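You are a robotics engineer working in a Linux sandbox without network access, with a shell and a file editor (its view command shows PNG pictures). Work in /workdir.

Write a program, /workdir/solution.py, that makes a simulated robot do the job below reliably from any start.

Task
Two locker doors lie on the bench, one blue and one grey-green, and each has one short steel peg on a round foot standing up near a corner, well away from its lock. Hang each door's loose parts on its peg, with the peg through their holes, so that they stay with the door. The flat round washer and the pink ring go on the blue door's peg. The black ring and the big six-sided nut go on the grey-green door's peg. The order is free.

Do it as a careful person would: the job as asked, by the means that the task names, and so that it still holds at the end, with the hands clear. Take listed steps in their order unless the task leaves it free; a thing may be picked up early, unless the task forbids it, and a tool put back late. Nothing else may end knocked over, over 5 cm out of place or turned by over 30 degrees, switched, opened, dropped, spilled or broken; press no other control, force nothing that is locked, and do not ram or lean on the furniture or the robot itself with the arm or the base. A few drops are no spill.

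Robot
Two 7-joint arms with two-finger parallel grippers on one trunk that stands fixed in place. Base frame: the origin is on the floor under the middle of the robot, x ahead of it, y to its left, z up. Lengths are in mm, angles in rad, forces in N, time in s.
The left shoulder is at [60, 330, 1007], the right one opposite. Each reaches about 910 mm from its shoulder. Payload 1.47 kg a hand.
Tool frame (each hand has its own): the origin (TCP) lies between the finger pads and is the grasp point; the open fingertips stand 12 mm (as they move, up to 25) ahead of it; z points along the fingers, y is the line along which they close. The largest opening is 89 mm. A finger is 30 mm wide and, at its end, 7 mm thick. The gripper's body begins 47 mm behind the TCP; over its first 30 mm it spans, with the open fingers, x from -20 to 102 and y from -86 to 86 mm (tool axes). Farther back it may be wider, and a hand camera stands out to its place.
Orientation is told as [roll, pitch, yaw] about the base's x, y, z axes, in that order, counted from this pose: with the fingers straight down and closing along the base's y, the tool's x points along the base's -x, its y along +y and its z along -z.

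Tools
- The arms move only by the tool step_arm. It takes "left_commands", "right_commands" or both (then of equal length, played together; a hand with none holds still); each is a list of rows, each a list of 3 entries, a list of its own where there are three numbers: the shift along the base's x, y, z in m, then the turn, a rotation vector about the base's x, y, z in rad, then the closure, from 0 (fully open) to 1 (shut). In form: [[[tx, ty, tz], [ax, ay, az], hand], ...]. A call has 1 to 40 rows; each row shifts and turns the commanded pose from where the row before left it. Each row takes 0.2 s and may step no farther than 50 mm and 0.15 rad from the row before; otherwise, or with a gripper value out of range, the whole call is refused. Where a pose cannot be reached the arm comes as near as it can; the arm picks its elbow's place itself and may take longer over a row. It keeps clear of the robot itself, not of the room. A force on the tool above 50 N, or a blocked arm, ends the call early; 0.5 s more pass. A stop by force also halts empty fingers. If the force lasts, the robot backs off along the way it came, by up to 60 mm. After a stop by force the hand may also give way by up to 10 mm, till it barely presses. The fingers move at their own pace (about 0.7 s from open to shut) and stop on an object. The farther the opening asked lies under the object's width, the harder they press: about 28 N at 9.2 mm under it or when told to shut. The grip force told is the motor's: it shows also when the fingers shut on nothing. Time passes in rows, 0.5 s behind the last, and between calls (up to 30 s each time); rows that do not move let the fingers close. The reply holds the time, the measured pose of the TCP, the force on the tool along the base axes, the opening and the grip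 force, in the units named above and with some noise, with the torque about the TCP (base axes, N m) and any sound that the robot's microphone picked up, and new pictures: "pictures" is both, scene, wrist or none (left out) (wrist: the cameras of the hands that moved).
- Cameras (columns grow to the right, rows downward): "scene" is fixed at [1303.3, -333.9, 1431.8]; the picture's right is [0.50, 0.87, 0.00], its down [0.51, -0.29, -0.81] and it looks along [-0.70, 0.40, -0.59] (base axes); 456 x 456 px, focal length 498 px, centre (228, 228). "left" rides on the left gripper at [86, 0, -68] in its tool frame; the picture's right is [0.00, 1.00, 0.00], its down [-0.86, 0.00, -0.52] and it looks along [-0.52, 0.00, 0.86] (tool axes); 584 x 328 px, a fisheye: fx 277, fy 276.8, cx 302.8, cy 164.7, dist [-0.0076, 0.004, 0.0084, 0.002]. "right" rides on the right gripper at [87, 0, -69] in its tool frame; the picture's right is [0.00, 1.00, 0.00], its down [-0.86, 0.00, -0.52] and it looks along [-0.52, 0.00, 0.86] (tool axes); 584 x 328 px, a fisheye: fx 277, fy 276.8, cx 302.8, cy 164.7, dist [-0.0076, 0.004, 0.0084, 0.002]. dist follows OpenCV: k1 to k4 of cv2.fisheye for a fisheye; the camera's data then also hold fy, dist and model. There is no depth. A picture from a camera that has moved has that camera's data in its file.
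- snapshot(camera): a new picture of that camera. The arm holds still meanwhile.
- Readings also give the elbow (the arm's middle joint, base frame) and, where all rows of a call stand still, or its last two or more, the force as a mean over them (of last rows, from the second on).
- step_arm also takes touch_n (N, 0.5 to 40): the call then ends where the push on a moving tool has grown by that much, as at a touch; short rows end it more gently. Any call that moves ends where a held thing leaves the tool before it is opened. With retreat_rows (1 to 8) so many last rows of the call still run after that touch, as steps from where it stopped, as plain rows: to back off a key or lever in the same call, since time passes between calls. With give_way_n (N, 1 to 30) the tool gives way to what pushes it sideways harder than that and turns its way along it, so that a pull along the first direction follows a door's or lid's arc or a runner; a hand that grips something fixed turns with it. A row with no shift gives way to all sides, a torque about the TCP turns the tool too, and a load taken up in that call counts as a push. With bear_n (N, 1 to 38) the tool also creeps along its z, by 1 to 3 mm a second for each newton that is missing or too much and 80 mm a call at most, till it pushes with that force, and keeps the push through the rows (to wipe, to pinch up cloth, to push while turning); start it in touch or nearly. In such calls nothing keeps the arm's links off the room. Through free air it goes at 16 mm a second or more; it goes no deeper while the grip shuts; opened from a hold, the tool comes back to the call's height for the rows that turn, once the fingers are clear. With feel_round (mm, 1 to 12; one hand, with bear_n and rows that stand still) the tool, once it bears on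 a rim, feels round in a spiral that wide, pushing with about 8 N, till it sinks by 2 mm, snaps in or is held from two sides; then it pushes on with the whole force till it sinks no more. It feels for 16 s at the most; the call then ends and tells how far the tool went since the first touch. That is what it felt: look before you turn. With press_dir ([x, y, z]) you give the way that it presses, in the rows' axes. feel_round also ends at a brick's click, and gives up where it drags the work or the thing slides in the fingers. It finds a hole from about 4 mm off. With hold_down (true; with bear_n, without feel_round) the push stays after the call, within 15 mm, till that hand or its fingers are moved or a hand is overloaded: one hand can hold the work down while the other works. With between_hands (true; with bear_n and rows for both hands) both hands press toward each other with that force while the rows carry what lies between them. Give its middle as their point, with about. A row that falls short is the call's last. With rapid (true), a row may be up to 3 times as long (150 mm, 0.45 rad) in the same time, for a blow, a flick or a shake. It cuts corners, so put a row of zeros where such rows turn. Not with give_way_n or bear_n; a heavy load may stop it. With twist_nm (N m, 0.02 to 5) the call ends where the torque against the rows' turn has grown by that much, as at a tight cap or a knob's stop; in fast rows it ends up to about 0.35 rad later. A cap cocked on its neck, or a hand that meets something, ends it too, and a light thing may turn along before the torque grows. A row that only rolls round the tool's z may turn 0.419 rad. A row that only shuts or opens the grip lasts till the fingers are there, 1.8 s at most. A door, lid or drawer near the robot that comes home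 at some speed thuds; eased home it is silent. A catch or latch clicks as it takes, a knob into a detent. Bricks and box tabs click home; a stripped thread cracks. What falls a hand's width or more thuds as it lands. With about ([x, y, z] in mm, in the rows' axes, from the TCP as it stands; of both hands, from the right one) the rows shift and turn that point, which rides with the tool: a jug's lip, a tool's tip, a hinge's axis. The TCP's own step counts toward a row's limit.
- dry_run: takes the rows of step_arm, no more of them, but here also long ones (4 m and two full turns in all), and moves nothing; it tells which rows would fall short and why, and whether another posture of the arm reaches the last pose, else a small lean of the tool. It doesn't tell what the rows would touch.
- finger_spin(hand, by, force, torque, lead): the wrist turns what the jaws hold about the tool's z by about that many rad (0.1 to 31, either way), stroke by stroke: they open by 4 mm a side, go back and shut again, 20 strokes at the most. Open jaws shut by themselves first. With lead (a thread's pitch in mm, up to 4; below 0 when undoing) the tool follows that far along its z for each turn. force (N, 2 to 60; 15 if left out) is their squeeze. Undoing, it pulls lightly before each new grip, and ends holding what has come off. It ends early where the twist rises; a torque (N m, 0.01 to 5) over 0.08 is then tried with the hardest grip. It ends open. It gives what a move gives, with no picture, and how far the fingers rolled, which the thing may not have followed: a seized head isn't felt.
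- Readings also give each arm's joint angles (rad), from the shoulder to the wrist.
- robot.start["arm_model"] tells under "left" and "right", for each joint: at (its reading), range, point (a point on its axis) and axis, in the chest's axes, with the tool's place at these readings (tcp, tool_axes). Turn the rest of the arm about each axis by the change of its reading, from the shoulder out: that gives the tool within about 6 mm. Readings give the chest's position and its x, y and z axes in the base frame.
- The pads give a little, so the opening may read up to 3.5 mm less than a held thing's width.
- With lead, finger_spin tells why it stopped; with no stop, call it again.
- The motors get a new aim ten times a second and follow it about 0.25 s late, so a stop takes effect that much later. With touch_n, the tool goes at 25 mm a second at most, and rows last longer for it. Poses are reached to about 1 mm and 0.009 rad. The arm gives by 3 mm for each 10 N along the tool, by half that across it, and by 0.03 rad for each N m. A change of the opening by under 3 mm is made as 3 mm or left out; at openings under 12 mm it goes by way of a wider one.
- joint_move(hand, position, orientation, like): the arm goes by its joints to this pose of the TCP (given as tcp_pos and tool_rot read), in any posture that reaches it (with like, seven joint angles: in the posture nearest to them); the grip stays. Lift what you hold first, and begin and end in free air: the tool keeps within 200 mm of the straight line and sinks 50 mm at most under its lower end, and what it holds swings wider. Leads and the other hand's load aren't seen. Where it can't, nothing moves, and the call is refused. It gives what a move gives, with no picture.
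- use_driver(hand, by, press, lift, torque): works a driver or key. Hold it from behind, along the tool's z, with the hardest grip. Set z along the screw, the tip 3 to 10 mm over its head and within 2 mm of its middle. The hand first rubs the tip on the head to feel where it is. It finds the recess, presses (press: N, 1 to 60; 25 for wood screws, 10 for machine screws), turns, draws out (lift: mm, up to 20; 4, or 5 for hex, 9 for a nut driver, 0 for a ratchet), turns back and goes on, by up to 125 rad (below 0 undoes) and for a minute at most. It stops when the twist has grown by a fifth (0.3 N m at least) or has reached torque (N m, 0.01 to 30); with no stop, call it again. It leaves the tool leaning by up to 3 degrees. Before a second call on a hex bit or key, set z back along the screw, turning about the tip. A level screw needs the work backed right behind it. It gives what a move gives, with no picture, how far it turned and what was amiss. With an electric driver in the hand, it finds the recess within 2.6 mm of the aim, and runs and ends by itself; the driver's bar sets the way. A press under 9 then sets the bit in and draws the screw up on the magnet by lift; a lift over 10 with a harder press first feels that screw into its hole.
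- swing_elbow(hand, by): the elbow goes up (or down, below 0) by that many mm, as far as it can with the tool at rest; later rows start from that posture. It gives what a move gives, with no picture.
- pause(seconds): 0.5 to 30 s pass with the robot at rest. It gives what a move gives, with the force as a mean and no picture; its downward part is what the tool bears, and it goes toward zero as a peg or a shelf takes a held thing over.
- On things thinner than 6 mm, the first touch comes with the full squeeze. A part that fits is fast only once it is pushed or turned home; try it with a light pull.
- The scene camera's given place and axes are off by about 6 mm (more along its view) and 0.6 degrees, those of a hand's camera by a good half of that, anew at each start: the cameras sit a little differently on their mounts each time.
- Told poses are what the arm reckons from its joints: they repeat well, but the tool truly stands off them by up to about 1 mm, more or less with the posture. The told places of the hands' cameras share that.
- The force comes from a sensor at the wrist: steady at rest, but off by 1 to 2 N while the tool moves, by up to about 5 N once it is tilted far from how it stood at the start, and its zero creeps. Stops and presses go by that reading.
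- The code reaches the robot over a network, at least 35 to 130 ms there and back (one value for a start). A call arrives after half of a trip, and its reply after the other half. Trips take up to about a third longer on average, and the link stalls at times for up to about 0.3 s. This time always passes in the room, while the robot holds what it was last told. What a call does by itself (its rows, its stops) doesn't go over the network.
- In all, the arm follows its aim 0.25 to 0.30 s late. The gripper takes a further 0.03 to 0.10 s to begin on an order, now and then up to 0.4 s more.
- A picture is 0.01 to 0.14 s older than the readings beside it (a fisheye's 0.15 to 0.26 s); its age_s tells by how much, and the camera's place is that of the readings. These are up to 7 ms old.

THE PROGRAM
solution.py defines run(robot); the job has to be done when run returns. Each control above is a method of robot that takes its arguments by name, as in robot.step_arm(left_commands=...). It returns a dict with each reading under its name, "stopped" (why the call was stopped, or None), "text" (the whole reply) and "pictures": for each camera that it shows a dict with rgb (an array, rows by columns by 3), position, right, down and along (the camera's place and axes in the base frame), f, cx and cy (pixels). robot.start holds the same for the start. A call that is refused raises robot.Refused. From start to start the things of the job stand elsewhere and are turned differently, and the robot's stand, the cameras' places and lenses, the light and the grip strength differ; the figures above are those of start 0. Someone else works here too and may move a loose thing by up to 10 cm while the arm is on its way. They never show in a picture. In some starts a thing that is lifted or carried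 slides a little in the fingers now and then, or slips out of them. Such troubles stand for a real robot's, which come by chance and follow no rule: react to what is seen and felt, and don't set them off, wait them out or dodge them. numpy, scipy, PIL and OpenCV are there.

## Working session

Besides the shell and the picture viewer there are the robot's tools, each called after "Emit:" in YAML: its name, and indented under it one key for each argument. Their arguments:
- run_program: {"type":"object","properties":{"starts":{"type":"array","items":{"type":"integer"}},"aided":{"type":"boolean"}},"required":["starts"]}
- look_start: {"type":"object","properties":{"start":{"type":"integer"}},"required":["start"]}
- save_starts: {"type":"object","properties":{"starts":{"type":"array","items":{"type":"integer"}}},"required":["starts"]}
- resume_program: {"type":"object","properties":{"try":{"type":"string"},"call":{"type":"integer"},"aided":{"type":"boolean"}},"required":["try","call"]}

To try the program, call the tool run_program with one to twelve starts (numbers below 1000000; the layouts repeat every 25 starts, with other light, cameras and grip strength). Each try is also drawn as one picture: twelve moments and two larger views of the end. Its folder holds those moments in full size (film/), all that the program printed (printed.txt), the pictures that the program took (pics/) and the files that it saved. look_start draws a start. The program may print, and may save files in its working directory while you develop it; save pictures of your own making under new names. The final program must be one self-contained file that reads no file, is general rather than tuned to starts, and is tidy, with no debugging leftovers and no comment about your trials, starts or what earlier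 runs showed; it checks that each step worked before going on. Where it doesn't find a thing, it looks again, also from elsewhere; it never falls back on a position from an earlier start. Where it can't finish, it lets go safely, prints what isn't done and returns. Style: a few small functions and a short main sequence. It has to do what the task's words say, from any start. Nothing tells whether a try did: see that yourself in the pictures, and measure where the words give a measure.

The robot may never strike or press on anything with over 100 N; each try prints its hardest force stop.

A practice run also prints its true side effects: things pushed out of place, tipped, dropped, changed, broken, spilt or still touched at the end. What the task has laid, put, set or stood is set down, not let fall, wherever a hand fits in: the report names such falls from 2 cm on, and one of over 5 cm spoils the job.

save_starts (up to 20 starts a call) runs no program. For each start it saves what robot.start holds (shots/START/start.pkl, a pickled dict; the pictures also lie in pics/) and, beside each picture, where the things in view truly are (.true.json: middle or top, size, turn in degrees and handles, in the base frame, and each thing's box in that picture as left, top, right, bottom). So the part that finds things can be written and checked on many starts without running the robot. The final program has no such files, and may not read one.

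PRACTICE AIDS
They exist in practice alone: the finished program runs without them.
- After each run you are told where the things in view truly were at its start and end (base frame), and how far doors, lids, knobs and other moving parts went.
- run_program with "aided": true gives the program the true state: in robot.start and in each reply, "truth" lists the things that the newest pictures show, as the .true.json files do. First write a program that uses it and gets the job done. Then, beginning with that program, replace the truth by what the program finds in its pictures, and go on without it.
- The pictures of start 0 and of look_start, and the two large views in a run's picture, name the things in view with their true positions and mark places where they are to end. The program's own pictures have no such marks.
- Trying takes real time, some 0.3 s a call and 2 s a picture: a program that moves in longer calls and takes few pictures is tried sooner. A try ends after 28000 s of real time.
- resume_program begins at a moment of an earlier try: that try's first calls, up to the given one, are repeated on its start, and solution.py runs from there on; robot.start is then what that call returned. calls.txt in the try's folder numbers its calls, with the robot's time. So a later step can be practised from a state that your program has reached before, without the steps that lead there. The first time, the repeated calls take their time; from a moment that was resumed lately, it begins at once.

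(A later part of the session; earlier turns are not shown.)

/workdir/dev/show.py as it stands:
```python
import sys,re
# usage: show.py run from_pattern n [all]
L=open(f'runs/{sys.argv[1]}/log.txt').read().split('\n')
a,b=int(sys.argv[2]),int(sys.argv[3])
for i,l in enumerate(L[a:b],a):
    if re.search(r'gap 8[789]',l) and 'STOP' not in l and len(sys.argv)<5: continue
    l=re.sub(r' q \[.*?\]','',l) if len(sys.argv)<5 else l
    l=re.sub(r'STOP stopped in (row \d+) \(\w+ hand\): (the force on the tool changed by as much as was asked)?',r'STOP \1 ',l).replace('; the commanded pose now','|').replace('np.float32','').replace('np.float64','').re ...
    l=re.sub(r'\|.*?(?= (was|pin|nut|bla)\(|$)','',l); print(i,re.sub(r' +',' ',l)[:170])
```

Emit:
run_program:
  starts: [18,19,76,77,79,80,81,83,84,88]
  aided: false

```text
start 18: the program ran to its end; ended at 405 s after 194 calls; force stops 0; side effects: none; picture: runs/025_start18/film.png
truly, at the start (base frame, mm): washer middle [652.0, 226.0, 781.0], turned -32.0 degrees; blue locker door's stay stud middle [720.0, 105.0, 796.0], turned -90.0 degrees; handle ring middle [792.0, -252.0, 786.0], turned -116.0 degrees; black handle ring middle [858.0, -163.0, 786.0], turned -11.0 degrees; teal locker door's stay stud middle [720.0, -365.0, 796.0], turned -90.0 degrees; big nut middle [648.0, -203.0, 786.0], turned 168.0 degrees; near latch rod of the blue locker door middle [722.0, -53.0, 793.0], slid to 0.0 (shut 0.0, open 16.0); slotted screw middle [760.0, -495.0, 822.0], turned 90.0 degrees; near latch rod of the teal locker door middle [722.0, -523.0, 793.0], slid to 0.0 (shut 0.0, open 16.0)
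truly, at the end (base frame, mm): washer middle [720.0, 105.0, 796.0], turned -42.0 degrees; blue locker door's stay stud middle [720.0, 105.0, 796.0], turned -90.0 degrees; handle ring middle [720.0, 104.0, 804.0], turned -88.0 degrees; black handle ring middle [721.0, -363.0, 801.0], turned -69.0 degrees; teal locker door's stay stud middle [720.0, -365.0, 796.0], turned -90.0 degrees; big nut middle [721.0, -363.0, 801.0], turned 171.0 degrees; near latch rod of the teal locker door middle [722.0, -523.0, 793.0], slid to 0.0 (shut 0.0, open 16.0); slotted screw middle [760.0, -495.0, 822.0], turned 90.0 degrees
truly, parts that move: near latch rod of the blue locker door slides from 0 (shut) to 16 (open) mm: 0 at the start, 0 to 0 on the way, -0 at the end; near latch rod of the teal locker door slides from 0 (shut) to 16 (open) mm: 0 at the start, 0 to 0 on the way, 0 at the end; middle bench drawer slides from 0 (shut) to 328 (open) mm: 0 at the start, 0 to 0 on the way, 0 at the end; far latch rod of the teal locker door slides from 0 (shut) to 16 (open) mm: 0 at the start, 0 to 0 on the way, 0 at the end; latch spindle of the blue locker door turns from 0 (shut) to 60 (open) degrees: 0 at the start, 0 to 0 on the way, -0 at the end; far latch rod of the blue locker door slides from 0 (shut) to 16 (open) mm: -0 at the start, -0 to -0 on the way, -0 at the end; left bench drawer slides from 0 (shut) to 328 (open) mm: 0 at the start, 0 to 0 on the way, 0 at the end; vice jaw slides from 0 (shut) to 80 (open) mm: 0 at the start, 0 to 0 on the way, 0 at the end

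start 19: the program ran to its end; ended at 483 s after 249 calls; force stops 0; side effects: none; picture: runs/025_start19/film.png
truly, at the start (base frame, mm): washer middle [646.0, 394.0, 781.0], turned 101.0 degrees; blue locker door's stay stud middle [665.0, 145.0, 796.0], turned -90.0 degrees; handle ring middle [758.0, -170.0, 786.0], turned 56.0 degrees; black handle ring middle [913.0, -171.0, 786.0], turned -59.0 degrees; teal locker door's stay stud middle [665.0, -325.0, 796.0], turned -90.0 degrees; big nut middle [639.0, -161.0, 786.0], turned 101.0 degrees; near latch rod of the blue locker door middle [667.0, -13.0, 793.0], slid to 0.0 (shut 0.0, open 16.0)
truly, at the end (base frame, mm): washer middle [665.0, 145.0, 796.0], turned 77.0 degrees; blue locker door's stay stud middle [665.0, 145.0, 796.0], turned -90.0 degrees; handle ring middle [665.0, 145.0, 804.0], turned 82.0 degrees; black handle ring middle [666.0, -323.0, 801.0], turned -63.0 degrees; teal locker door's stay stud middle [665.0, -325.0, 796.0], turned -90.0 degrees; big nut middle [666.0, -323.0, 801.0], turned 117.0 degrees; near latch rod of the teal locker door middle [667.0, -483.0, 793.0], slid to 0.0 (shut 0.0, open 16.0); slotted screw middle [705.0, -455.0, 822.0], turned 90.0 degrees; lock cover middle [805.0, -455.0, 804.0], turned -90.0 degrees; teal locker door middle [805.0, -410.0, 795.0], turned -90.0 degrees
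truly, parts that move: near latch rod of the blue locker door slides from 0 (shut) to 16 (open) mm: 0 at the start, 0 to 0 on the way, 0 at the end; near latch rod of the teal locker door slides from 0 (shut) to 16 (open) mm: 0 at the start, 0 to 0 on the way, 0 at the end; far latch rod of the teal locker door slides from 0 (shut) to 16 (open) mm: 0 at the start, 0 to 0 on the way, 0 at the end; middle bench drawer slides from 0 (shut) to 328 (open) mm: 0 at the start, 0 to 0 on the way, 0 at the end; right bench drawer slides from 0 (shut) to 328 (open) mm: 0 at the start, 0 to 0 on the way, 0 at the end; far latch rod of the blue locker door slides from 0 (shut) to 16 (open) mm: -0 at the start, -0 to -0 on the way, 0 at the end; latch spindle of the blue locker door turns from 0 (shut) to 60 (open) degrees: 0 at the start, 0 to 0 on the way, 0 at the end; left bench drawer slides from 0 (shut) to 328 (open) mm: 0 at the start, 0 to 0 on the way, 0 at the end
Setback with the washer: the fingers did not get it.

start 76: the program ran to its end; ended at 557 s after 278 calls; force stops 0; side effects: none; picture: runs/025_start76/film.png
truly, at the start (base frame, mm): washer middle [817.0, 439.0, 781.0], turned 64.0 degrees; blue locker door's stay stud middle [720.0, 110.0, 796.0], turned -90.0 degrees; handle ring middle [727.0, -167.0, 786.0], turned 129.0 degrees; black handle ring middle [853.0, -186.0, 786.0], turned 6.0 degrees; teal locker door's stay stud middle [720.0, -360.0, 796.0], turned -90.0 degrees; big nut middle [668.0, -209.0, 786.0], turned 70.0 degrees
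truly, at the end (base frame, mm): washer middle [719.0, 110.0, 796.0], turned 36.0 degrees; blue locker door's stay stud middle [720.0, 110.0, 796.0], turned -90.0 degrees; handle ring middle [719.0, 110.0, 804.0], turned 94.0 degrees; black handle ring middle [722.0, -358.0, 801.0], turned -6.0 degrees; teal locker door's stay stud middle [720.0, -360.0, 796.0], turned -90.0 degrees; big nut middle [722.0, -358.0, 801.0], turned 54.0 degrees; near latch rod of the teal locker door middle [722.0, -518.0, 793.0], slid to -0.0 (shut 0.0, open 16.0)
truly, parts that move: near latch rod of the teal locker door slides from 0 (shut) to 16 (open) mm: 0 at the start, 0 to 0 on the way, -0 at the end; middle bench drawer slides from 0 (shut) to 328 (open) mm: 0 at the start, 0 to 0 on the way, 0 at the end; near latch rod of the blue locker door slides from 0 (shut) to 16 (open) mm: 0 at the start, 0 to 0 on the way, -0 at the end; far latch rod of the teal locker door slides from 0 (shut) to 16 (open) mm: 0 at the start, 0 to 0 on the way, 0 at the end; latch spindle of the blue locker door turns from 0 (shut) to 60 (open) degrees: 0 at the start, 0 to 0 on the way, -0 at the end; right bench drawer slides from 0 (shut) to 328 (open) mm: 0 at the start, 0 to 0 on the way, 0 at the end; far latch rod of the blue locker door slides from 0 (shut) to 16 (open) mm: -0 at the start, -0 to -0 on the way, -0 at the end; left bench drawer slides from 0 (shut) to 328 (open) mm: 0 at the start, 0 to 0 on the way, 0 at the end
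Setback with the washer: it had to be drawn nearer.
Setback with the washer: it had to be drawn nearer.
Setback with the black ring: stopped in row 7 (right hand): the held thing left the tool.
Setback with the black ring: it has to be taken by its flats.
Setback with the black ring: it has to be taken by its flats.

start 77: the program ran to its end; ended at 518 s after 260 calls; force stops 0; side effects: none; picture: runs/025_start77/film.png
truly, at the start (base frame, mm): washer middle [532.0, 281.0, 781.0], turned 55.0 degrees; blue locker door's stay stud middle [655.0, 145.0, 796.0], turned -90.0 degrees; handle ring middle [655.0, -182.0, 786.0], turned 6.0 degrees; black handle ring middle [897.0, -198.0, 786.0], turned 122.0 degrees; teal locker door's stay stud middle [655.0, -325.0, 796.0], turned -90.0 degrees; big nut middle [686.0, -129.0, 786.0], turned -2.0 degrees; near latch rod of the blue locker door middle [657.0, -13.0, 793.0], slid to 0.0 (shut 0.0, open 16.0); latch spindle of the blue locker door middle [795.0, 15.0, 809.0], turned to 0.0 degrees (shut 0.0, open 60.0); blue locker door middle [795.0, 60.0, 795.0], turned -90.0 degrees
truly, at the end (base frame, mm): washer middle [656.0, 146.0, 796.0], turned 45.0 degrees; blue locker door's stay stud middle [655.0, 145.0, 796.0], turned -90.0 degrees; handle ring middle [656.0, 146.0, 804.0], turned 39.0 degrees; black handle ring middle [656.0, -328.0, 801.0], turned 118.0 degrees; teal locker door's stay stud middle [655.0, -325.0, 796.0], turned -90.0 degrees; big nut middle [656.0, -328.0, 801.0], turned -62.0 degrees; near latch rod of the teal locker door middle [657.0, -483.0, 793.0], slid to 0.0 (shut 0.0, open 16.0); slotted screw middle [695.0, -455.0, 822.0], turned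 90.0 degrees; lock cover middle [795.0, -455.0, 804.0], turned -90.0 degrees; teal locker door middle [795.0, -410.0, 795.0], turned -90.0 degrees; right bench drawer middle [640.0, -684.0, 650.0], slid to 0.0 (shut 0.0, open 328.0)
truly, parts that move: near latch rod of the blue locker door slides from 0 (shut) to 16 (open) mm: 0 at the start, 0 to 0 on the way, 0 at the end; latch spindle of the blue locker door turns from 0 (shut) to 60 (open) degrees: 0 at the start, 0 to 0 on the way, 0 at the end; near latch rod of the teal locker door slides from 0 (shut) to 16 (open) mm: 0 at the start, 0 to 0 on the way, 0 at the end; right bench drawer slides from 0 (shut) to 328 (open) mm: 0 at the start, 0 to 0 on the way, 0 at the end; far latch rod of the teal locker door slides from 0 (shut) to 16 (open) mm: 0 at the start, 0 to 0 on the way, 0 at the end; middle bench drawer slides from 0 (shut) to 328 (open) mm: 0 at the start, 0 to 0 on the way, 0 at the end; far latch rod of the blue locker door slides from 0 (shut) to 16 (open) mm: -0 at the start, -0 to -0 on the way, 0 at the end; left bench drawer slides from 0 (shut) to 328 (open) mm: 0 at the start, 0 to 0 on the way, 0 at the end
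Setback with the nut: it did not come up with the fingers.

start 79: the program ran to its end; ended at 430 s after 220 calls; force stops 0; side effects: none; picture: runs/025_start79/film.png
truly, at the start (base frame, mm): washer middle [602.0, 218.0, 781.0], turned 139.0 degrees; blue locker door's stay stud middle [670.0, 63.0, 796.0], turned -90.0 degrees; handle ring middle [586.0, -300.0, 786.0], turned -41.0 degrees; black handle ring middle [869.0, -281.0, 786.0], turned -61.0 degrees; teal locker door's stay stud middle [670.0, -407.0, 796.0], turned -90.0 degrees; big nut middle [551.0, -500.0, 786.0], turned -176.0 degrees; near latch rod of the blue locker door middle [672.0, -95.0, 793.0], slid to 0.0 (shut 0.0, open 16.0); latch spindle of the blue locker door middle [810.0, -67.0, 809.0], turned to 0.0 degrees (shut 0.0, open 60.0); blue locker door middle [810.0, -22.0, 795.0], turned -90.0 degrees
truly, at the end (base frame, mm): washer middle [671.0, 63.0, 796.0], turned 134.0 degrees; blue locker door's stay stud middle [670.0, 63.0, 796.0], turned -90.0 degrees; handle ring middle [671.0, 64.0, 804.0], turned 33.0 degrees; black handle ring middle [672.0, -405.0, 801.0], turned -70.0 degrees; teal locker door's stay stud middle [670.0, -407.0, 796.0], turned -90.0 degrees; big nut middle [672.0, -405.0, 801.0], turned 170.0 degrees; near latch rod of the teal locker door middle [672.0, -565.0, 793.0], slid to 0.0 (shut 0.0, open 16.0); slotted screw middle [710.0, -537.0, 822.0], turned 90.0 degrees; lock cover middle [810.0, -537.0, 804.0], turned -90.0 degrees; teal locker door middle [810.0, -492.0, 795.0], turned -90.0 degrees
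truly, parts that move: near latch rod of the blue locker door slides from 0 (shut) to 16 (open) mm: 0 at the start, 0 to 0 on the way, -0 at the end; latch spindle of the blue locker door turns from 0 (shut) to 60 (open) degrees: 0 at the start, 0 to 0 on the way, -0 at the end; near latch rod of the teal locker door slides from 0 (shut) to 16 (open) mm: 0 at the start, 0 to 0 on the way, 0 at the end; middle bench drawer slides from 0 (shut) to 328 (open) mm: 0 at the start, 0 to 0 on the way, 0 at the end; far latch rod of the teal locker door slides from 0 (shut) to 16 (open) mm: 0 at the start, 0 to 0 on the way, -0 at the end; far latch rod of the blue locker door slides from 0 (shut) to 16 (open) mm: -0 at the start, -0 to -0 on the way, -0 at the end; left bench drawer slides from 0 (shut) to 328 (open) mm: 0 at the start, 0 to 0 on the way, 0 at the end; vice jaw slides from 0 (shut) to 80 (open) mm: 0 at the start, 0 to 0 on the way, 0 at the end
Setback with the washer: it did not come up with the fingers.

start 80: the program ran to its end; ended at 417 s after 215 calls; force stops 0; side effects: none; picture: runs/025_start80/film.png
truly, at the start (base frame, mm): washer middle [710.0, 529.0, 781.0], turned 172.0 degrees; blue locker door's stay stud middle [620.0, 184.0, 796.0], turned -90.0 degrees; handle ring middle [548.0, -88.0, 786.0], turned 84.0 degrees; black handle ring middle [766.0, -102.0, 786.0], turned 127.0 degrees; teal locker door's stay stud middle [620.0, -286.0, 796.0], turned -90.0 degrees; big nut middle [596.0, -142.0, 786.0], turned -3.0 degrees; near latch rod of the blue locker door middle [622.0, 26.0, 793.0], slid to 0.0 (shut 0.0, open 16.0); latch spindle of the blue locker door middle [760.0, 54.0, 809.0], turned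 to 0.0 degrees (shut 0.0, open 60.0); blue locker door middle [760.0, 99.0, 795.0], turned -90.0 degrees; near latch rod of the teal locker door middle [622.0, -444.0, 793.0], slid to 0.0 (shut 0.0, open 16.0)
truly, at the end (base frame, mm): washer middle [620.0, 184.0, 796.0], turned 143.0 degrees; blue locker door's stay stud middle [620.0, 184.0, 796.0], turned -90.0 degrees; handle ring middle [619.0, 184.0, 804.0], turned 140.0 degrees; black handle ring middle [621.0, -284.0, 801.0], turned 124.0 degrees; teal locker door's stay stud middle [620.0, -286.0, 796.0], turned -90.0 degrees; big nut middle [621.0, -284.0, 801.0], turned 4.0 degrees; near latch rod of the teal locker door middle [622.0, -444.0, 793.0], slid to 0.0 (shut 0.0, open 16.0); slotted screw middle [660.0, -416.0, 822.0], turned 90.0 degrees; lock cover middle [760.0, -416.0, 804.0], turned -90.0 degrees; teal locker door middle [760.0, -371.0, 795.0], turned -90.0 degrees; right bench drawer middle [640.0, -684.0, 650.0], slid to 0.0 (shut 0.0, open 328.0)
truly, parts that move: near latch rod of the blue locker door slides from 0 (shut) to 16 (open) mm: 0 at the start, 0 to 0 on the way, 0 at the end; latch spindle of the blue locker door turns from 0 (shut) to 60 (open) degrees: 0 at the start, 0 to 0 on the way, 0 at the end; near latch rod of the teal locker door slides from 0 (shut) to 16 (open) mm: 0 at the start, 0 to 0 on the way, 0 at the end; right bench drawer slides from 0 (shut) to 328 (open) mm: 0 at the start, 0 to 0 on the way, 0 at the end; far latch rod of the teal locker door slides from 0 (shut) to 16 (open) mm: 0 at the start, 0 to 0 on the way, 0 at the end; middle bench drawer slides from 0 (shut) to 328 (open) mm: 0 at the start, 0 to 0 on the way, 0 at the end; far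 latch rod of the blue locker door slides from 0 (shut) to 16 (open) mm: -0 at the start, -0 to -0 on the way, 0 at the end; left bench drawer slides from 0 (shut) to 328 (open) mm: 0 at the start, 0 to 0 on the way, 0 at the end
Setback with the washer: stopped in row 4 (left hand): the held thing left the tool.

start 81: the program ran to its end; ended at 433 s after 219 calls; force stops 0; side effects: none; picture: runs/025_start81/film.png
truly, at the start (base frame, mm): washer middle [739.0, 430.0, 781.0], turned -18.0 degrees; blue locker door's stay stud middle [639.0, 195.0, 796.0], turned -90.0 degrees; handle ring middle [555.0, -82.0, 786.0], turned -101.0 degrees; black handle ring middle [806.0, -138.0, 786.0], turned 20.0 degrees; teal locker door's stay stud middle [639.0, -275.0, 796.0], turned -90.0 degrees; big nut middle [614.0, -175.0, 786.0], turned -62.0 degrees; near latch rod of the blue locker door middle [641.0, 37.0, 793.0], slid to 0.0 (shut 0.0, open 16.0); near latch rod of the teal locker door middle [641.0, -433.0, 793.0], slid to 0.0 (shut 0.0, open 16.0)
truly, at the end (base frame, mm): washer middle [638.0, 195.0, 796.0], turned -35.0 degrees; blue locker door's stay stud middle [639.0, 195.0, 796.0], turned -90.0 degrees; handle ring middle [638.0, 196.0, 804.0], turned -48.0 degrees; black handle ring middle [641.0, -273.0, 801.0], turned 5.0 degrees; teal locker door's stay stud middle [639.0, -275.0, 796.0], turned -90.0 degrees; big nut middle [641.0, -273.0, 801.0], turned -55.0 degrees; near latch rod of the teal locker door middle [641.0, -433.0, 793.0], slid to 0.0 (shut 0.0, open 16.0); slotted screw middle [679.0, -405.0, 822.0], turned 90.0 degrees; lock cover middle [779.0, -405.0, 804.0], turned -90.0 degrees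; teal locker door middle [779.0, -360.0, 795.0], turned -90.0 degrees
truly, parts that move: near latch rod of the blue locker door slides from 0 (shut) to 16 (open) mm: 0 at the start, 0 to 0 on the way, 0 at the end; near latch rod of the teal locker door slides from 0 (shut) to 16 (open) mm: 0 at the start, 0 to 0 on the way, 0 at the end; right bench drawer slides from 0 (shut) to 328 (open) mm: 0 at the start, 0 to 0 on the way, 0 at the end; far latch rod of the teal locker door slides from 0 (shut) to 16 (open) mm: 0 at the start, 0 to 0 on the way, 0 at the end; middle bench drawer slides from 0 (shut) to 328 (open) mm: 0 at the start, 0 to 0 on the way, 0 at the end; far latch rod of the blue locker door slides from 0 (shut) to 16 (open) mm: -0 at the start, -0 to -0 on the way, 0 at the end; latch spindle of the blue locker door turns from 0 (shut) to 60 (open) degrees: 0 at the start, 0 to 0 on the way, 0 at the end; left bench drawer slides from 0 (shut) to 328 (open) mm: 0 at the start, 0 to 0 on the way, 0 at the end
Setback with the pink ring: the fingers did not get it.

start 83: the program ran to its end; ended at 445 s after 229 calls; force stops 0; side effects: none; picture: runs/025_start83/film.png
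truly, at the start (base frame, mm): washer middle [664.0, 369.0, 781.0], turned 79.0 degrees; blue locker door's stay stud middle [591.0, 145.0, 796.0], turned -90.0 degrees; handle ring middle [728.0, -143.0, 786.0], turned -111.0 degrees; black handle ring middle [906.0, -168.0, 786.0], turned -151.0 degrees; teal locker door's stay stud middle [591.0, -325.0, 796.0], turned -90.0 degrees; big nut middle [537.0, -160.0, 786.0], turned 75.0 degrees; near latch rod of the blue locker door middle [593.0, -13.0, 793.0], slid to 0.0 (shut 0.0, open 16.0); latch spindle of the blue locker door middle [731.0, 15.0, 809.0], turned to 0.0 degrees (shut 0.0, open 60.0); blue locker door middle [731.0, 60.0, 795.0], turned -90.0 degrees; slotted screw middle [631.0, -455.0, 822.0], turned 90.0 degrees; near latch rod of the teal locker door middle [593.0, -483.0, 793.0], slid to 0.0 (shut 0.0, open 16.0); left bench drawer middle [641.0, 303.0, 650.0], slid to 0.0 (shut 0.0, open 328.0)
truly, at the end (base frame, mm): washer middle [590.0, 145.0, 796.0], turned 47.0 degrees; blue locker door's stay stud middle [591.0, 145.0, 796.0], turned -90.0 degrees; handle ring middle [590.0, 145.0, 804.0], turned -78.0 degrees; black handle ring middle [593.0, -323.0, 801.0], turned 177.0 degrees; teal locker door's stay stud middle [591.0, -325.0, 796.0], turned -90.0 degrees; big nut middle [593.0, -323.0, 801.0], turned 57.0 degrees; near latch rod of the teal locker door middle [593.0, -483.0, 793.0], slid to 0.0 (shut 0.0, open 16.0); slotted screw middle [631.0, -455.0, 822.0], turned 90.0 degrees; lock cover middle [731.0, -455.0, 804.0], turned -90.0 degrees; teal locker door middle [731.0, -410.0, 795.0], turned -90.0 degrees; right bench drawer middle [640.0, -684.0, 650.0],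 slid to 0.0 (shut 0.0, open 328.0)
truly, parts that move: near latch rod of the blue locker door slides from 0 (shut) to 16 (open) mm: 0 at the start, 0 to 0 on the way, 0 at the end; latch spindle of the blue locker door turns from 0 (shut) to 60 (open) degrees: 0 at the start, 0 to 0 on the way, 0 at the end; near latch rod of the teal locker door slides from 0 (shut) to 16 (open) mm: 0 at the start, 0 to 0 on the way, 0 at the end; left bench drawer slides from 0 (shut) to 328 (open) mm: 0 at the start, 0 to 0 on the way, 0 at the end; right bench drawer slides from 0 (shut) to 328 (open) mm: 0 at the start, 0 to 0 on the way, 0 at the end; far latch rod of the teal locker door slides from 0 (shut) to 16 (open) mm: 0 at the start, 0 to 0 on the way, 0 at the end; middle bench drawer slides from 0 (shut) to 328 (open) mm: 0 at the start, 0 to 0 on the way, 0 at the end; far latch rod of the blue locker door slides from 0 (shut) to 16 (open) mm: -0 at the start, -0 to -0 on the way, 0 at the end
Setback with the nut: it did not come up with the fingers.
Setback with the black ring: it has to be taken by its flats.

start 84: the program ran to its end; ended at 488 s after 254 calls; force stops 0; side effects: none; picture: runs/025_start84/film.png
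truly, at the start (base frame, mm): washer middle [544.0, 185.0, 781.0], turned -83.0 degrees; blue locker door's stay stud middle [620.0, 56.0, 796.0], turned -90.0 degrees; handle ring middle [556.0, -241.0, 786.0], turned 89.0 degrees; black handle ring middle [758.0, -296.0, 786.0], turned 75.0 degrees; teal locker door's stay stud middle [620.0, -414.0, 796.0], turned -90.0 degrees; big nut middle [703.0, -306.0, 786.0], turned 80.0 degrees; near latch rod of the blue locker door middle [622.0, -102.0, 793.0], slid to 0.0 (shut 0.0, open 16.0); slotted screw middle [660.0, -544.0, 822.0], turned 90.0 degrees; near latch rod of the teal locker door middle [622.0, -572.0, 793.0], slid to 0.0 (shut 0.0, open 16.0); blue locker door middle [760.0, -29.0, 795.0], turned -90.0 degrees; latch spindle of the blue locker door middle [760.0, -74.0, 809.0], turned to 0.0 degrees (shut 0.0, open 60.0); teal locker door middle [760.0, -499.0, 795.0], turned -90.0 degrees; lock cover middle [760.0, -544.0, 804.0], turned -90.0 degrees; middle bench drawer middle [640.0, -240.0, 650.0], slid to 0.0 (shut 0.0, open 328.0); left bench drawer middle [640.0, 253.0, 650.0], slid to 0.0 (shut 0.0, open 328.0)
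truly, at the end (base frame, mm): washer middle [619.0, 56.0, 796.0], turned 176.0 degrees; blue locker door's stay stud middle [620.0, 56.0, 796.0], turned -90.0 degrees; handle ring middle [619.0, 57.0, 804.0], turned 113.0 degrees; black handle ring middle [622.0, -412.0, 802.0], turned 46.0 degrees; teal locker door's stay stud middle [620.0, -414.0, 796.0], turned -90.0 degrees; big nut middle [622.0, -412.0, 801.0], turned 46.0 degrees; slotted screw middle [660.0, -544.0, 822.0], turned 90.0 degrees; near latch rod of the teal locker door middle [622.0, -572.0, 793.0], slid to 0.0 (shut 0.0, open 16.0); lock cover middle [760.0, -544.0, 804.0], turned -90.0 degrees; teal locker door middle [760.0, -499.0, 795.0], turned -90.0 degrees
truly, parts that move: near latch rod of the blue locker door slides from 0 (shut) to 16 (open) mm: 0 at the start, 0 to 0 on the way, 0 at the end; near latch rod of the teal locker door slides from 0 (shut) to 16 (open) mm: 0 at the start, 0 to 0 on the way, 0 at the end; latch spindle of the blue locker door turns from 0 (shut) to 60 (open) degrees: 0 at the start, 0 to 0 on the way, 0 at the end; middle bench drawer slides from 0 (shut) to 328 (open) mm: 0 at the start, 0 to 0 on the way, 0 at the end; left bench drawer slides from 0 (shut) to 328 (open) mm: 0 at the start, 0 to 0 on the way, 0 at the end; far latch rod of the teal locker door slides from 0 (shut) to 16 (open) mm: 0 at the start, 0 to 0 on the way, 0 at the end; far latch rod of the blue locker door slides from 0 (shut) to 16 (open) mm: -0 at the start, -0 to -0 on the way, 0 at the end; vice jaw slides from 0 (shut) to 80 (open) mm: 0 at the start, 0 to 0 on the way, 0 at the end
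Setback with the washer: it did not come up with the fingers.
Setback with the washer: the fingers did not get it.
Setback with the black ring: it has to be taken by its flats.

start 88: the program ran to its end; ended at 382 s after 187 calls; force stops 0; side effects: none; picture: runs/025_start88/film.png
truly, at the start (base frame, mm): washer middle [638.0, 447.0, 781.0], turned -7.0 degrees; blue locker door's stay stud middle [620.0, 102.0, 796.0], turned -90.0 degrees; handle ring middle [554.0, -170.0, 786.0], turned 27.0 degrees; black handle ring middle [806.0, -265.0, 786.0], turned 4.0 degrees; teal locker door's stay stud middle [620.0, -368.0, 796.0], turned -90.0 degrees; big nut middle [617.0, -170.0, 786.0], turned -69.0 degrees; near latch rod of the blue locker door middle [622.0, -56.0, 793.0], slid to 0.0 (shut 0.0, open 16.0); near latch rod of the teal locker door middle [622.0, -526.0, 793.0], slid to 0.0 (shut 0.0, open 16.0)
truly, at the end (base frame, mm): washer middle [619.0, 102.0, 796.0], turned -44.0 degrees; blue locker door's stay stud middle [620.0, 102.0, 796.0], turned -90.0 degrees; handle ring middle [619.0, 102.0, 804.0], turned 79.0 degrees; black handle ring middle [622.0, -366.0, 801.0], turned -68.0 degrees; teal locker door's stay stud middle [620.0, -368.0, 796.0], turned -90.0 degrees; big nut middle [622.0, -366.0, 801.0], turned -68.0 degrees; near latch rod of the teal locker door middle [622.0, -526.0, 793.0], slid to 0.0 (shut 0.0, open 16.0); slotted screw middle [660.0, -498.0, 822.0], turned 90.0 degrees; lock cover middle [760.0, -498.0, 804.0], turned -90.0 degrees; teal locker door middle [760.0, -453.0, 795.0], turned -90.0 degrees; right bench drawer middle [640.0, -684.0, 650.0], slid to 0.0 (shut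 0.0, open 328.0)
truly, parts that move: near latch rod of the blue locker door slides from 0 (shut) to 16 (open) mm: 0 at the start, 0 to 0 on the way, 0 at the end; near latch rod of the teal locker door slides from 0 (shut) to 16 (open) mm: 0 at the start, 0 to 0 on the way, 0 at the end; right bench drawer slides from 0 (shut) to 328 (open) mm: 0 at the start, 0 to 0 on the way, 0 at the end; far latch rod of the teal locker door slides from 0 (shut) to 16 (open) mm: 0 at the start, 0 to 0 on the way, 0 at the end; middle bench drawer slides from 0 (shut) to 328 (open) mm: 0 at the start, 0 to 0 on the way, 0 at the end; latch spindle of the blue locker door turns from 0 (shut) to 60 (open) degrees: 0 at the start, 0 to 0 on the way, 0 at the end; far latch rod of the blue locker door slides from 0 (shut) to 16 (open) mm: -0 at the start, -0 to -0 on the way, 0 at the end; left bench drawer slides from 0 (shut) to 328 (open) mm: 0 at the start, 0 to 0 on the way, 0 at the end
```

View /workdir/runs/025_start84/film.png

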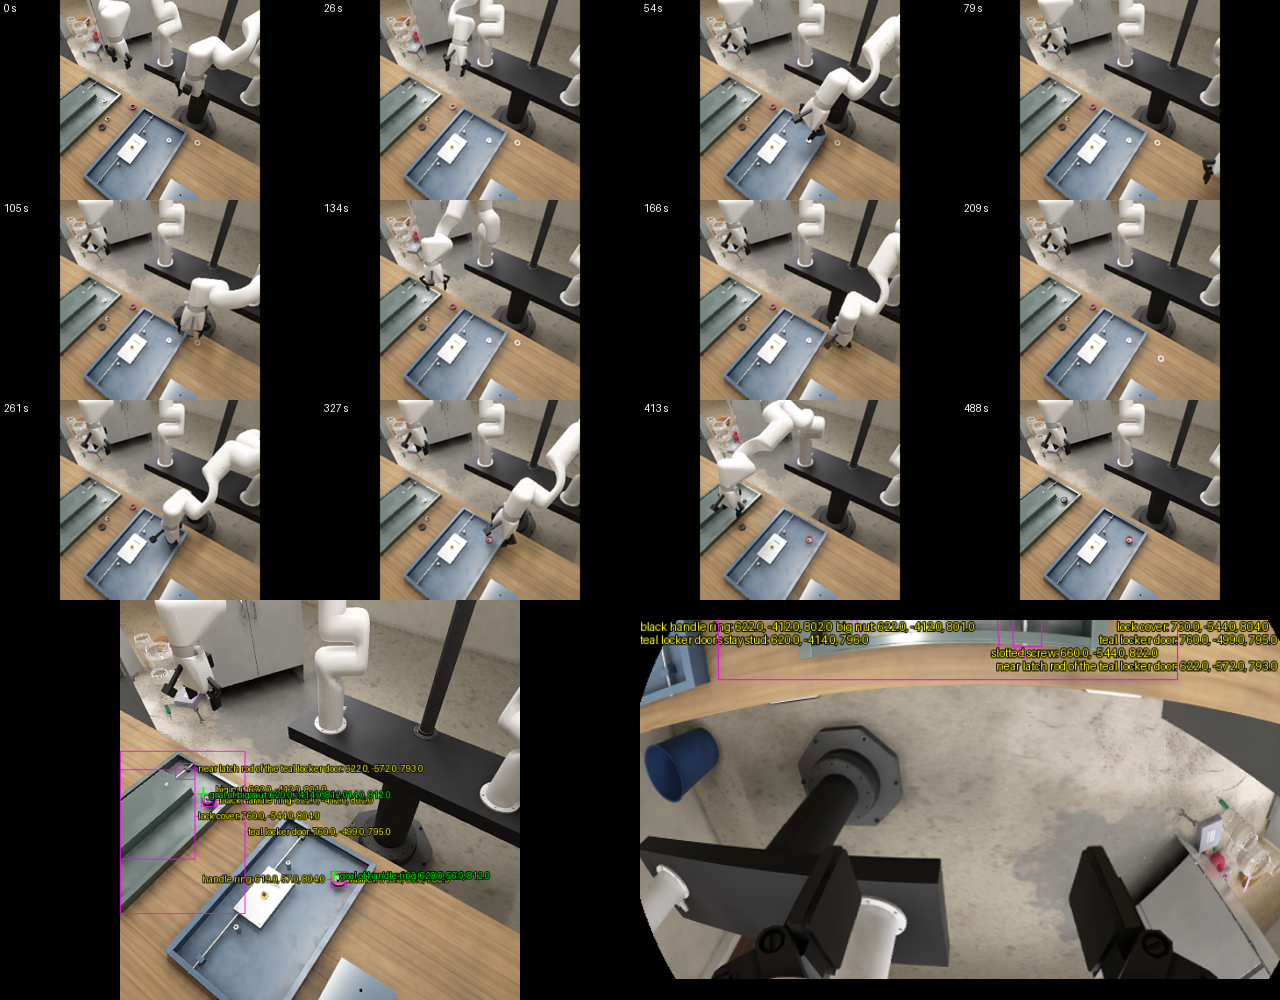

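```bash
cd /workdir; for r in 025_start77 025_start83 025_start79 025_start84; do echo == $r; n=$(grep -n "it did not come up" runs/$r/log.txt | head -1 | cut -d: -f1); python3 dev/show.py $r $((n-8)) $((n)); done; for r in 025_start81 025_start84 025_start19; do echo == $r; n=$(grep -n "the fingers did not" runs/$r/log.txt | head -1 | cut -d: -f1); python3 dev/show.py $r $((n-8)) $((n+22)) | grep -v "LET_GO\|PRINT"; done
```

```text
== 025_start77
263  339.3 r tcp [684.3 -127.9 810.8] rot [0.0 0.3 3.1] gap 33.2 F [0.1 0.6 -0.4] 
264  340.3 r tcp [684.4 -128.0 811.0] rot [0.0 0.3 3.1] gap 24.1 F [0.6 0.1 0.1] 
265 LIFT
266  341.1 r tcp [684.2 -128.0 812.9] rot [0.0 0.3 3.1] gap 24.1 F [0.3 0.1 -0.3] 
267  343.4 r tcp [684.7 -128.4 847.2] rot [0.0 0.3 3.1] gap 0.0 F [0.5 0.2 0.0] STOP row 10 the held thing left the tool; the commanded pose is now the measured one 
268  344.4 r tcp [684.3 -128.5 847.1] rot [0.0 0.3 3.1] gap 10.1 F [0.2 0.1 -0.2] 
269  345.2 r tcp [684.9 -127.9 858.3] rot [0.0 0.3 3.1] gap 10.1 F [-0.1 0.1 -0.3] 
270 LIFT SETBACK it did not come up with the fingers
== 025_start83
234  272.8 r tcp [535.1 -159.8 810.4] rot [0.0 0.3 -2.88] gap 32.4 F [-0.5 0.3 -0.3] 
235  273.8 r tcp [535.1 -159.7 810.4] rot [0.0 0.3 -2.88] gap 24.0 F [-0.2 0.6 -0.2] 
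236 LIFT
237  274.6 r tcp [534.8 -159.9 812.0] rot [0.0 0.3 -2.88] gap 24.0 F [-0.5 0.2 -0.8] 
238  277.5 r tcp [534.4 -159.2 859.2] rot [0.0 0.3 -2.88] gap 0.0 F [0.1 0.0 -0.3] STOP row 12 the held thing left the tool; the commanded pose is now the measured one 
239  278.9 r tcp [534.4 -159.2 859.3] rot [0.0 0.3 -2.88] gap 10.1 F [-0.1 -0.1 -0.5] 
240  279.7 r tcp [534.8 -160.2 858.3] rot [0.0 0.3 -2.88] gap 10.1 F [0.1 0.3 -0.6] 
241 LIFT SETBACK it did not come up with the fingers
== 025_start79
127  181.2 l tcp [601.7 217.3 803.5] rot [-0.0 -0.0 2.93] gap 41.1 F [0.2 -0.2 0.1] 
128  182.3 l tcp [601.9 216.7 804.6] rot [-0.0 -0.0 2.93] gap 30.8 F [-0.4 -0.4 2.6] 
129 LIFT
130  183.1 l tcp [601.6 217.0 805.1] rot [-0.0 -0.0 2.93] gap 30.8 F [0.4 -0.2 -0.3] 
131  184.4 l tcp [601.9 216.7 823.1] rot [-0.0 0.0 2.93] gap 0.0 F [-0.2 0.0 0.0] STOP row 5 the held thing left the tool; the commanded pose is now the measured one 
132  185.5 l tcp [601.8 216.7 822.9] rot [-0.0 0.0 2.93] gap 9.9 F [-0.3 -0.2 -0.1] 
133  186.8 l tcp [601.5 216.5 855.1] rot [-0.0 0.0 2.93] gap 9.9 F [-0.1 -0.4 -0.2] 
134 LIFT SETBACK it did not come up with the fingers
== 025_start84
123  168.1 l tcp [542.7 185.0 804.0] rot [0.0 0.0 2.85] gap 41.1 F [0.1 0.0 0.0] 
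124  169.1 l tcp [543.1 184.7 805.0] rot [0.0 0.0 2.85] gap 30.3 F [1.0 0.2 1.9] 
125 LIFT
126  169.9 l tcp [541.8 184.2 805.3] rot [0.0 -0.0 2.85] gap 30.3 F [0.0 0.1 -0.1] 
127  173.3 l tcp [543.9 184.4 857.0] rot [0.0 0.0 2.85] gap 0.0 F [-0.1 -0.1 -0.3] STOP row 13 the held thing left the tool; the commanded pose is now the measured one 
128  174.3 l tcp [543.9 184.4 857.0] rot [0.0 0.0 2.85] gap 9.9 F [0.0 -0.1 -0.3] 
129  175.1 l tcp [543.3 185.2 855.7] rot [0.0 0.0 2.85] gap 9.9 F [-0.2 -0.3 -0.3] 
130 LIFT SETBACK it did not come up with the fingers
== 025_start81
172  203.1 l tcp [553.6 -83.6 860.1] rot [0.0 0.3 2.15] gap 48.8 F [0.2 0.1 -0.3] 
173  210.8 l tcp [553.6 -83.4 806.4] rot [-0.0 0.3 2.15] gap 48.8 F [0.1 0.2 0.5] STOP row 36 
174  212.3 l tcp [553.7 -83.5 806.4] rot [-0.0 0.3 2.15] gap 48.8 F [0.0 0.0 0.1] PIC37 
175  213.1 l tcp [553.8 -83.6 807.3] rot [0.0 0.3 2.15] gap 48.8 F [-0.1 0.0 -0.2] 
176  214.3 l tcp [553.3 -82.8 807.8] rot [-0.0 0.3 2.14] gap 0.0 F [0.1 0.0 0.0] 
177  215.5 l tcp [553.2 -83.3 807.7] rot [-0.0 0.3 2.14] gap 48.8 F [0.1 -0.2 0.0] 
178 PICK SETBACK the fingers did not get it
181  216.7 l tcp [553.2 -83.3 807.7] rot [-0.0 0.3 2.14] gap 48.8 F [0.2 -0.1 0.0] 
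182  218.1 l tcp [553.3 -82.9 858.4] rot [-0.0 0.3 2.14] gap 48.8 F [0.0 0.0 -0.1] 
184  219.5 l tcp [553.4 -83.7 989.9] rot [-0.0 0.3 2.14] gap 48.8 F [-0.1 -0.2 -0.6] 
185  223.5 l tcp [449.8 520.5 1019.2] rot [-0.0 0.0 -3.14] gap 48.8 F [0.1 0.1 -0.2] 
186 INSPECT pink ring [553.98 -83.81 792.0]
191  see 38 pink ring FAILED around [553.98 -83.81 792.0] 
192 INSPECT SETBACK the pink ring is not where it was expected
== 025_start84
153  190.5 l tcp [543.7 183.3 859.5] rot [0.0 -0.0 2.85] gap 40.5 F [-0.3 -0.1 -0.3] 
154  198.4 l tcp [543.9 183.4 804.1] rot [0.0 -0.0 2.85] gap 40.5 F [-0.6 -0.1 -0.1] STOP row 37 
155  199.8 l tcp [544.0 183.3 804.1] rot [0.0 -0.0 2.85] gap 40.5 F [-0.6 -0.2 -0.1] PIC32 
156  200.7 l tcp [544.0 183.3 804.1] rot [0.0 -0.0 2.85] gap 40.5 F [-0.5 -0.1 -0.1] 
157  201.9 l tcp [544.0 183.4 804.4] rot [0.0 -0.0 2.85] gap 0.0 F [-0.5 0.1 0.7] 
158  203.1 l tcp [543.3 183.0 803.9] rot [0.0 0.0 2.85] gap 41.1 F [-0.1 0.1 -0.2] 
159 PICK SETBACK the fingers did not get it
162  204.3 l tcp [543.5 183.0 804.0] rot [0.0 0.0 2.85] gap 41.1 F [-0.1 0.1 -0.2] 
163  205.7 l tcp [543.4 183.4 855.2] rot [0.0 0.0 2.85] gap 41.1 F [-0.2 0.3 -0.1] 
165  207.1 l tcp [543.1 184.0 989.7] rot [0.0 0.0 2.85] gap 41.1 F [-0.2 -0.5 -0.6] 
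166  210.7 l tcp [448.8 521.6 1020.1] rot [-0.0 0.0 -3.14] gap 41.1 F [-0.1 -0.1 0.0] 
167 INSPECT washer [538.61 184.85 783.0]
172  see 33 washer FAILED around [538.61 184.85 783.0] 
173 INSPECT SETBACK the washer is not where it was expected
180 LIKELY_PLACES washer [783.0 803.0 823.0]
181 LIKELY_PLACES -> [[608.0 236.0 783.0]]
== 025_start19
150  216.1 l tcp [646.3 392.4 859.8] rot [-0.0 0.0 -3.04] gap 40.3 F [-0.4 -0.7 0.2] 
151  224.2 l tcp [646.9 392.5 804.2] rot [-0.0 0.0 -3.04] gap 40.3 F [-0.7 -0.8 0.9] STOP row 37 
152  225.6 l tcp [646.9 392.6 804.2] rot [-0.0 0.0 -3.04] gap 40.3 F [-0.4 -0.9 0.5] PIC41 
153  226.4 l tcp [646.9 392.6 804.2] rot [-0.0 0.0 -3.04] gap 40.3 F [-0.5 -0.7 0.3] 
154  227.6 l tcp [646.9 392.8 804.4] rot [-0.0 0.0 -3.03] gap 0.0 F [-0.9 -0.5 0.4] 
155  228.8 l tcp [646.9 392.3 804.1] rot [-0.0 0.0 -3.03] gap 41.2 F [-0.2 -0.8 0.3] 
156 PICK SETBACK the fingers did not get it
159  230.0 l tcp [647.0 392.4 804.2] rot [-0.0 0.0 -3.03] gap 41.2 F [-0.2 -0.8 0.3] 
160  231.4 l tcp [646.7 392.3 855.3] rot [-0.0 0.0 -3.03] gap 41.2 F [-0.7 -0.7 0.3] 
162  232.8 l tcp [646.1 392.3 989.7] rot [-0.0 0.0 -3.03] gap 41.2 F [-0.6 -0.6 -0.4] 
163  235.1 l tcp [451.5 519.3 1020.1] rot [-0.0 -0.0 3.14] gap 41.2 F [-0.5 -1.0 0.0] 
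164 INSPECT washer [641.76 391.86 783.0]
169  see 42 washer FAILED around [641.76 391.86 783.0] 
170 INSPECT SETBACK the washer is not where it was expected
177 LIKELY_PLACES washer [783.0 803.0 823.0]
178 LIKELY_PLACES -> [[712.0 450.0 783.0] [693.0 434.0 823.0]]
```

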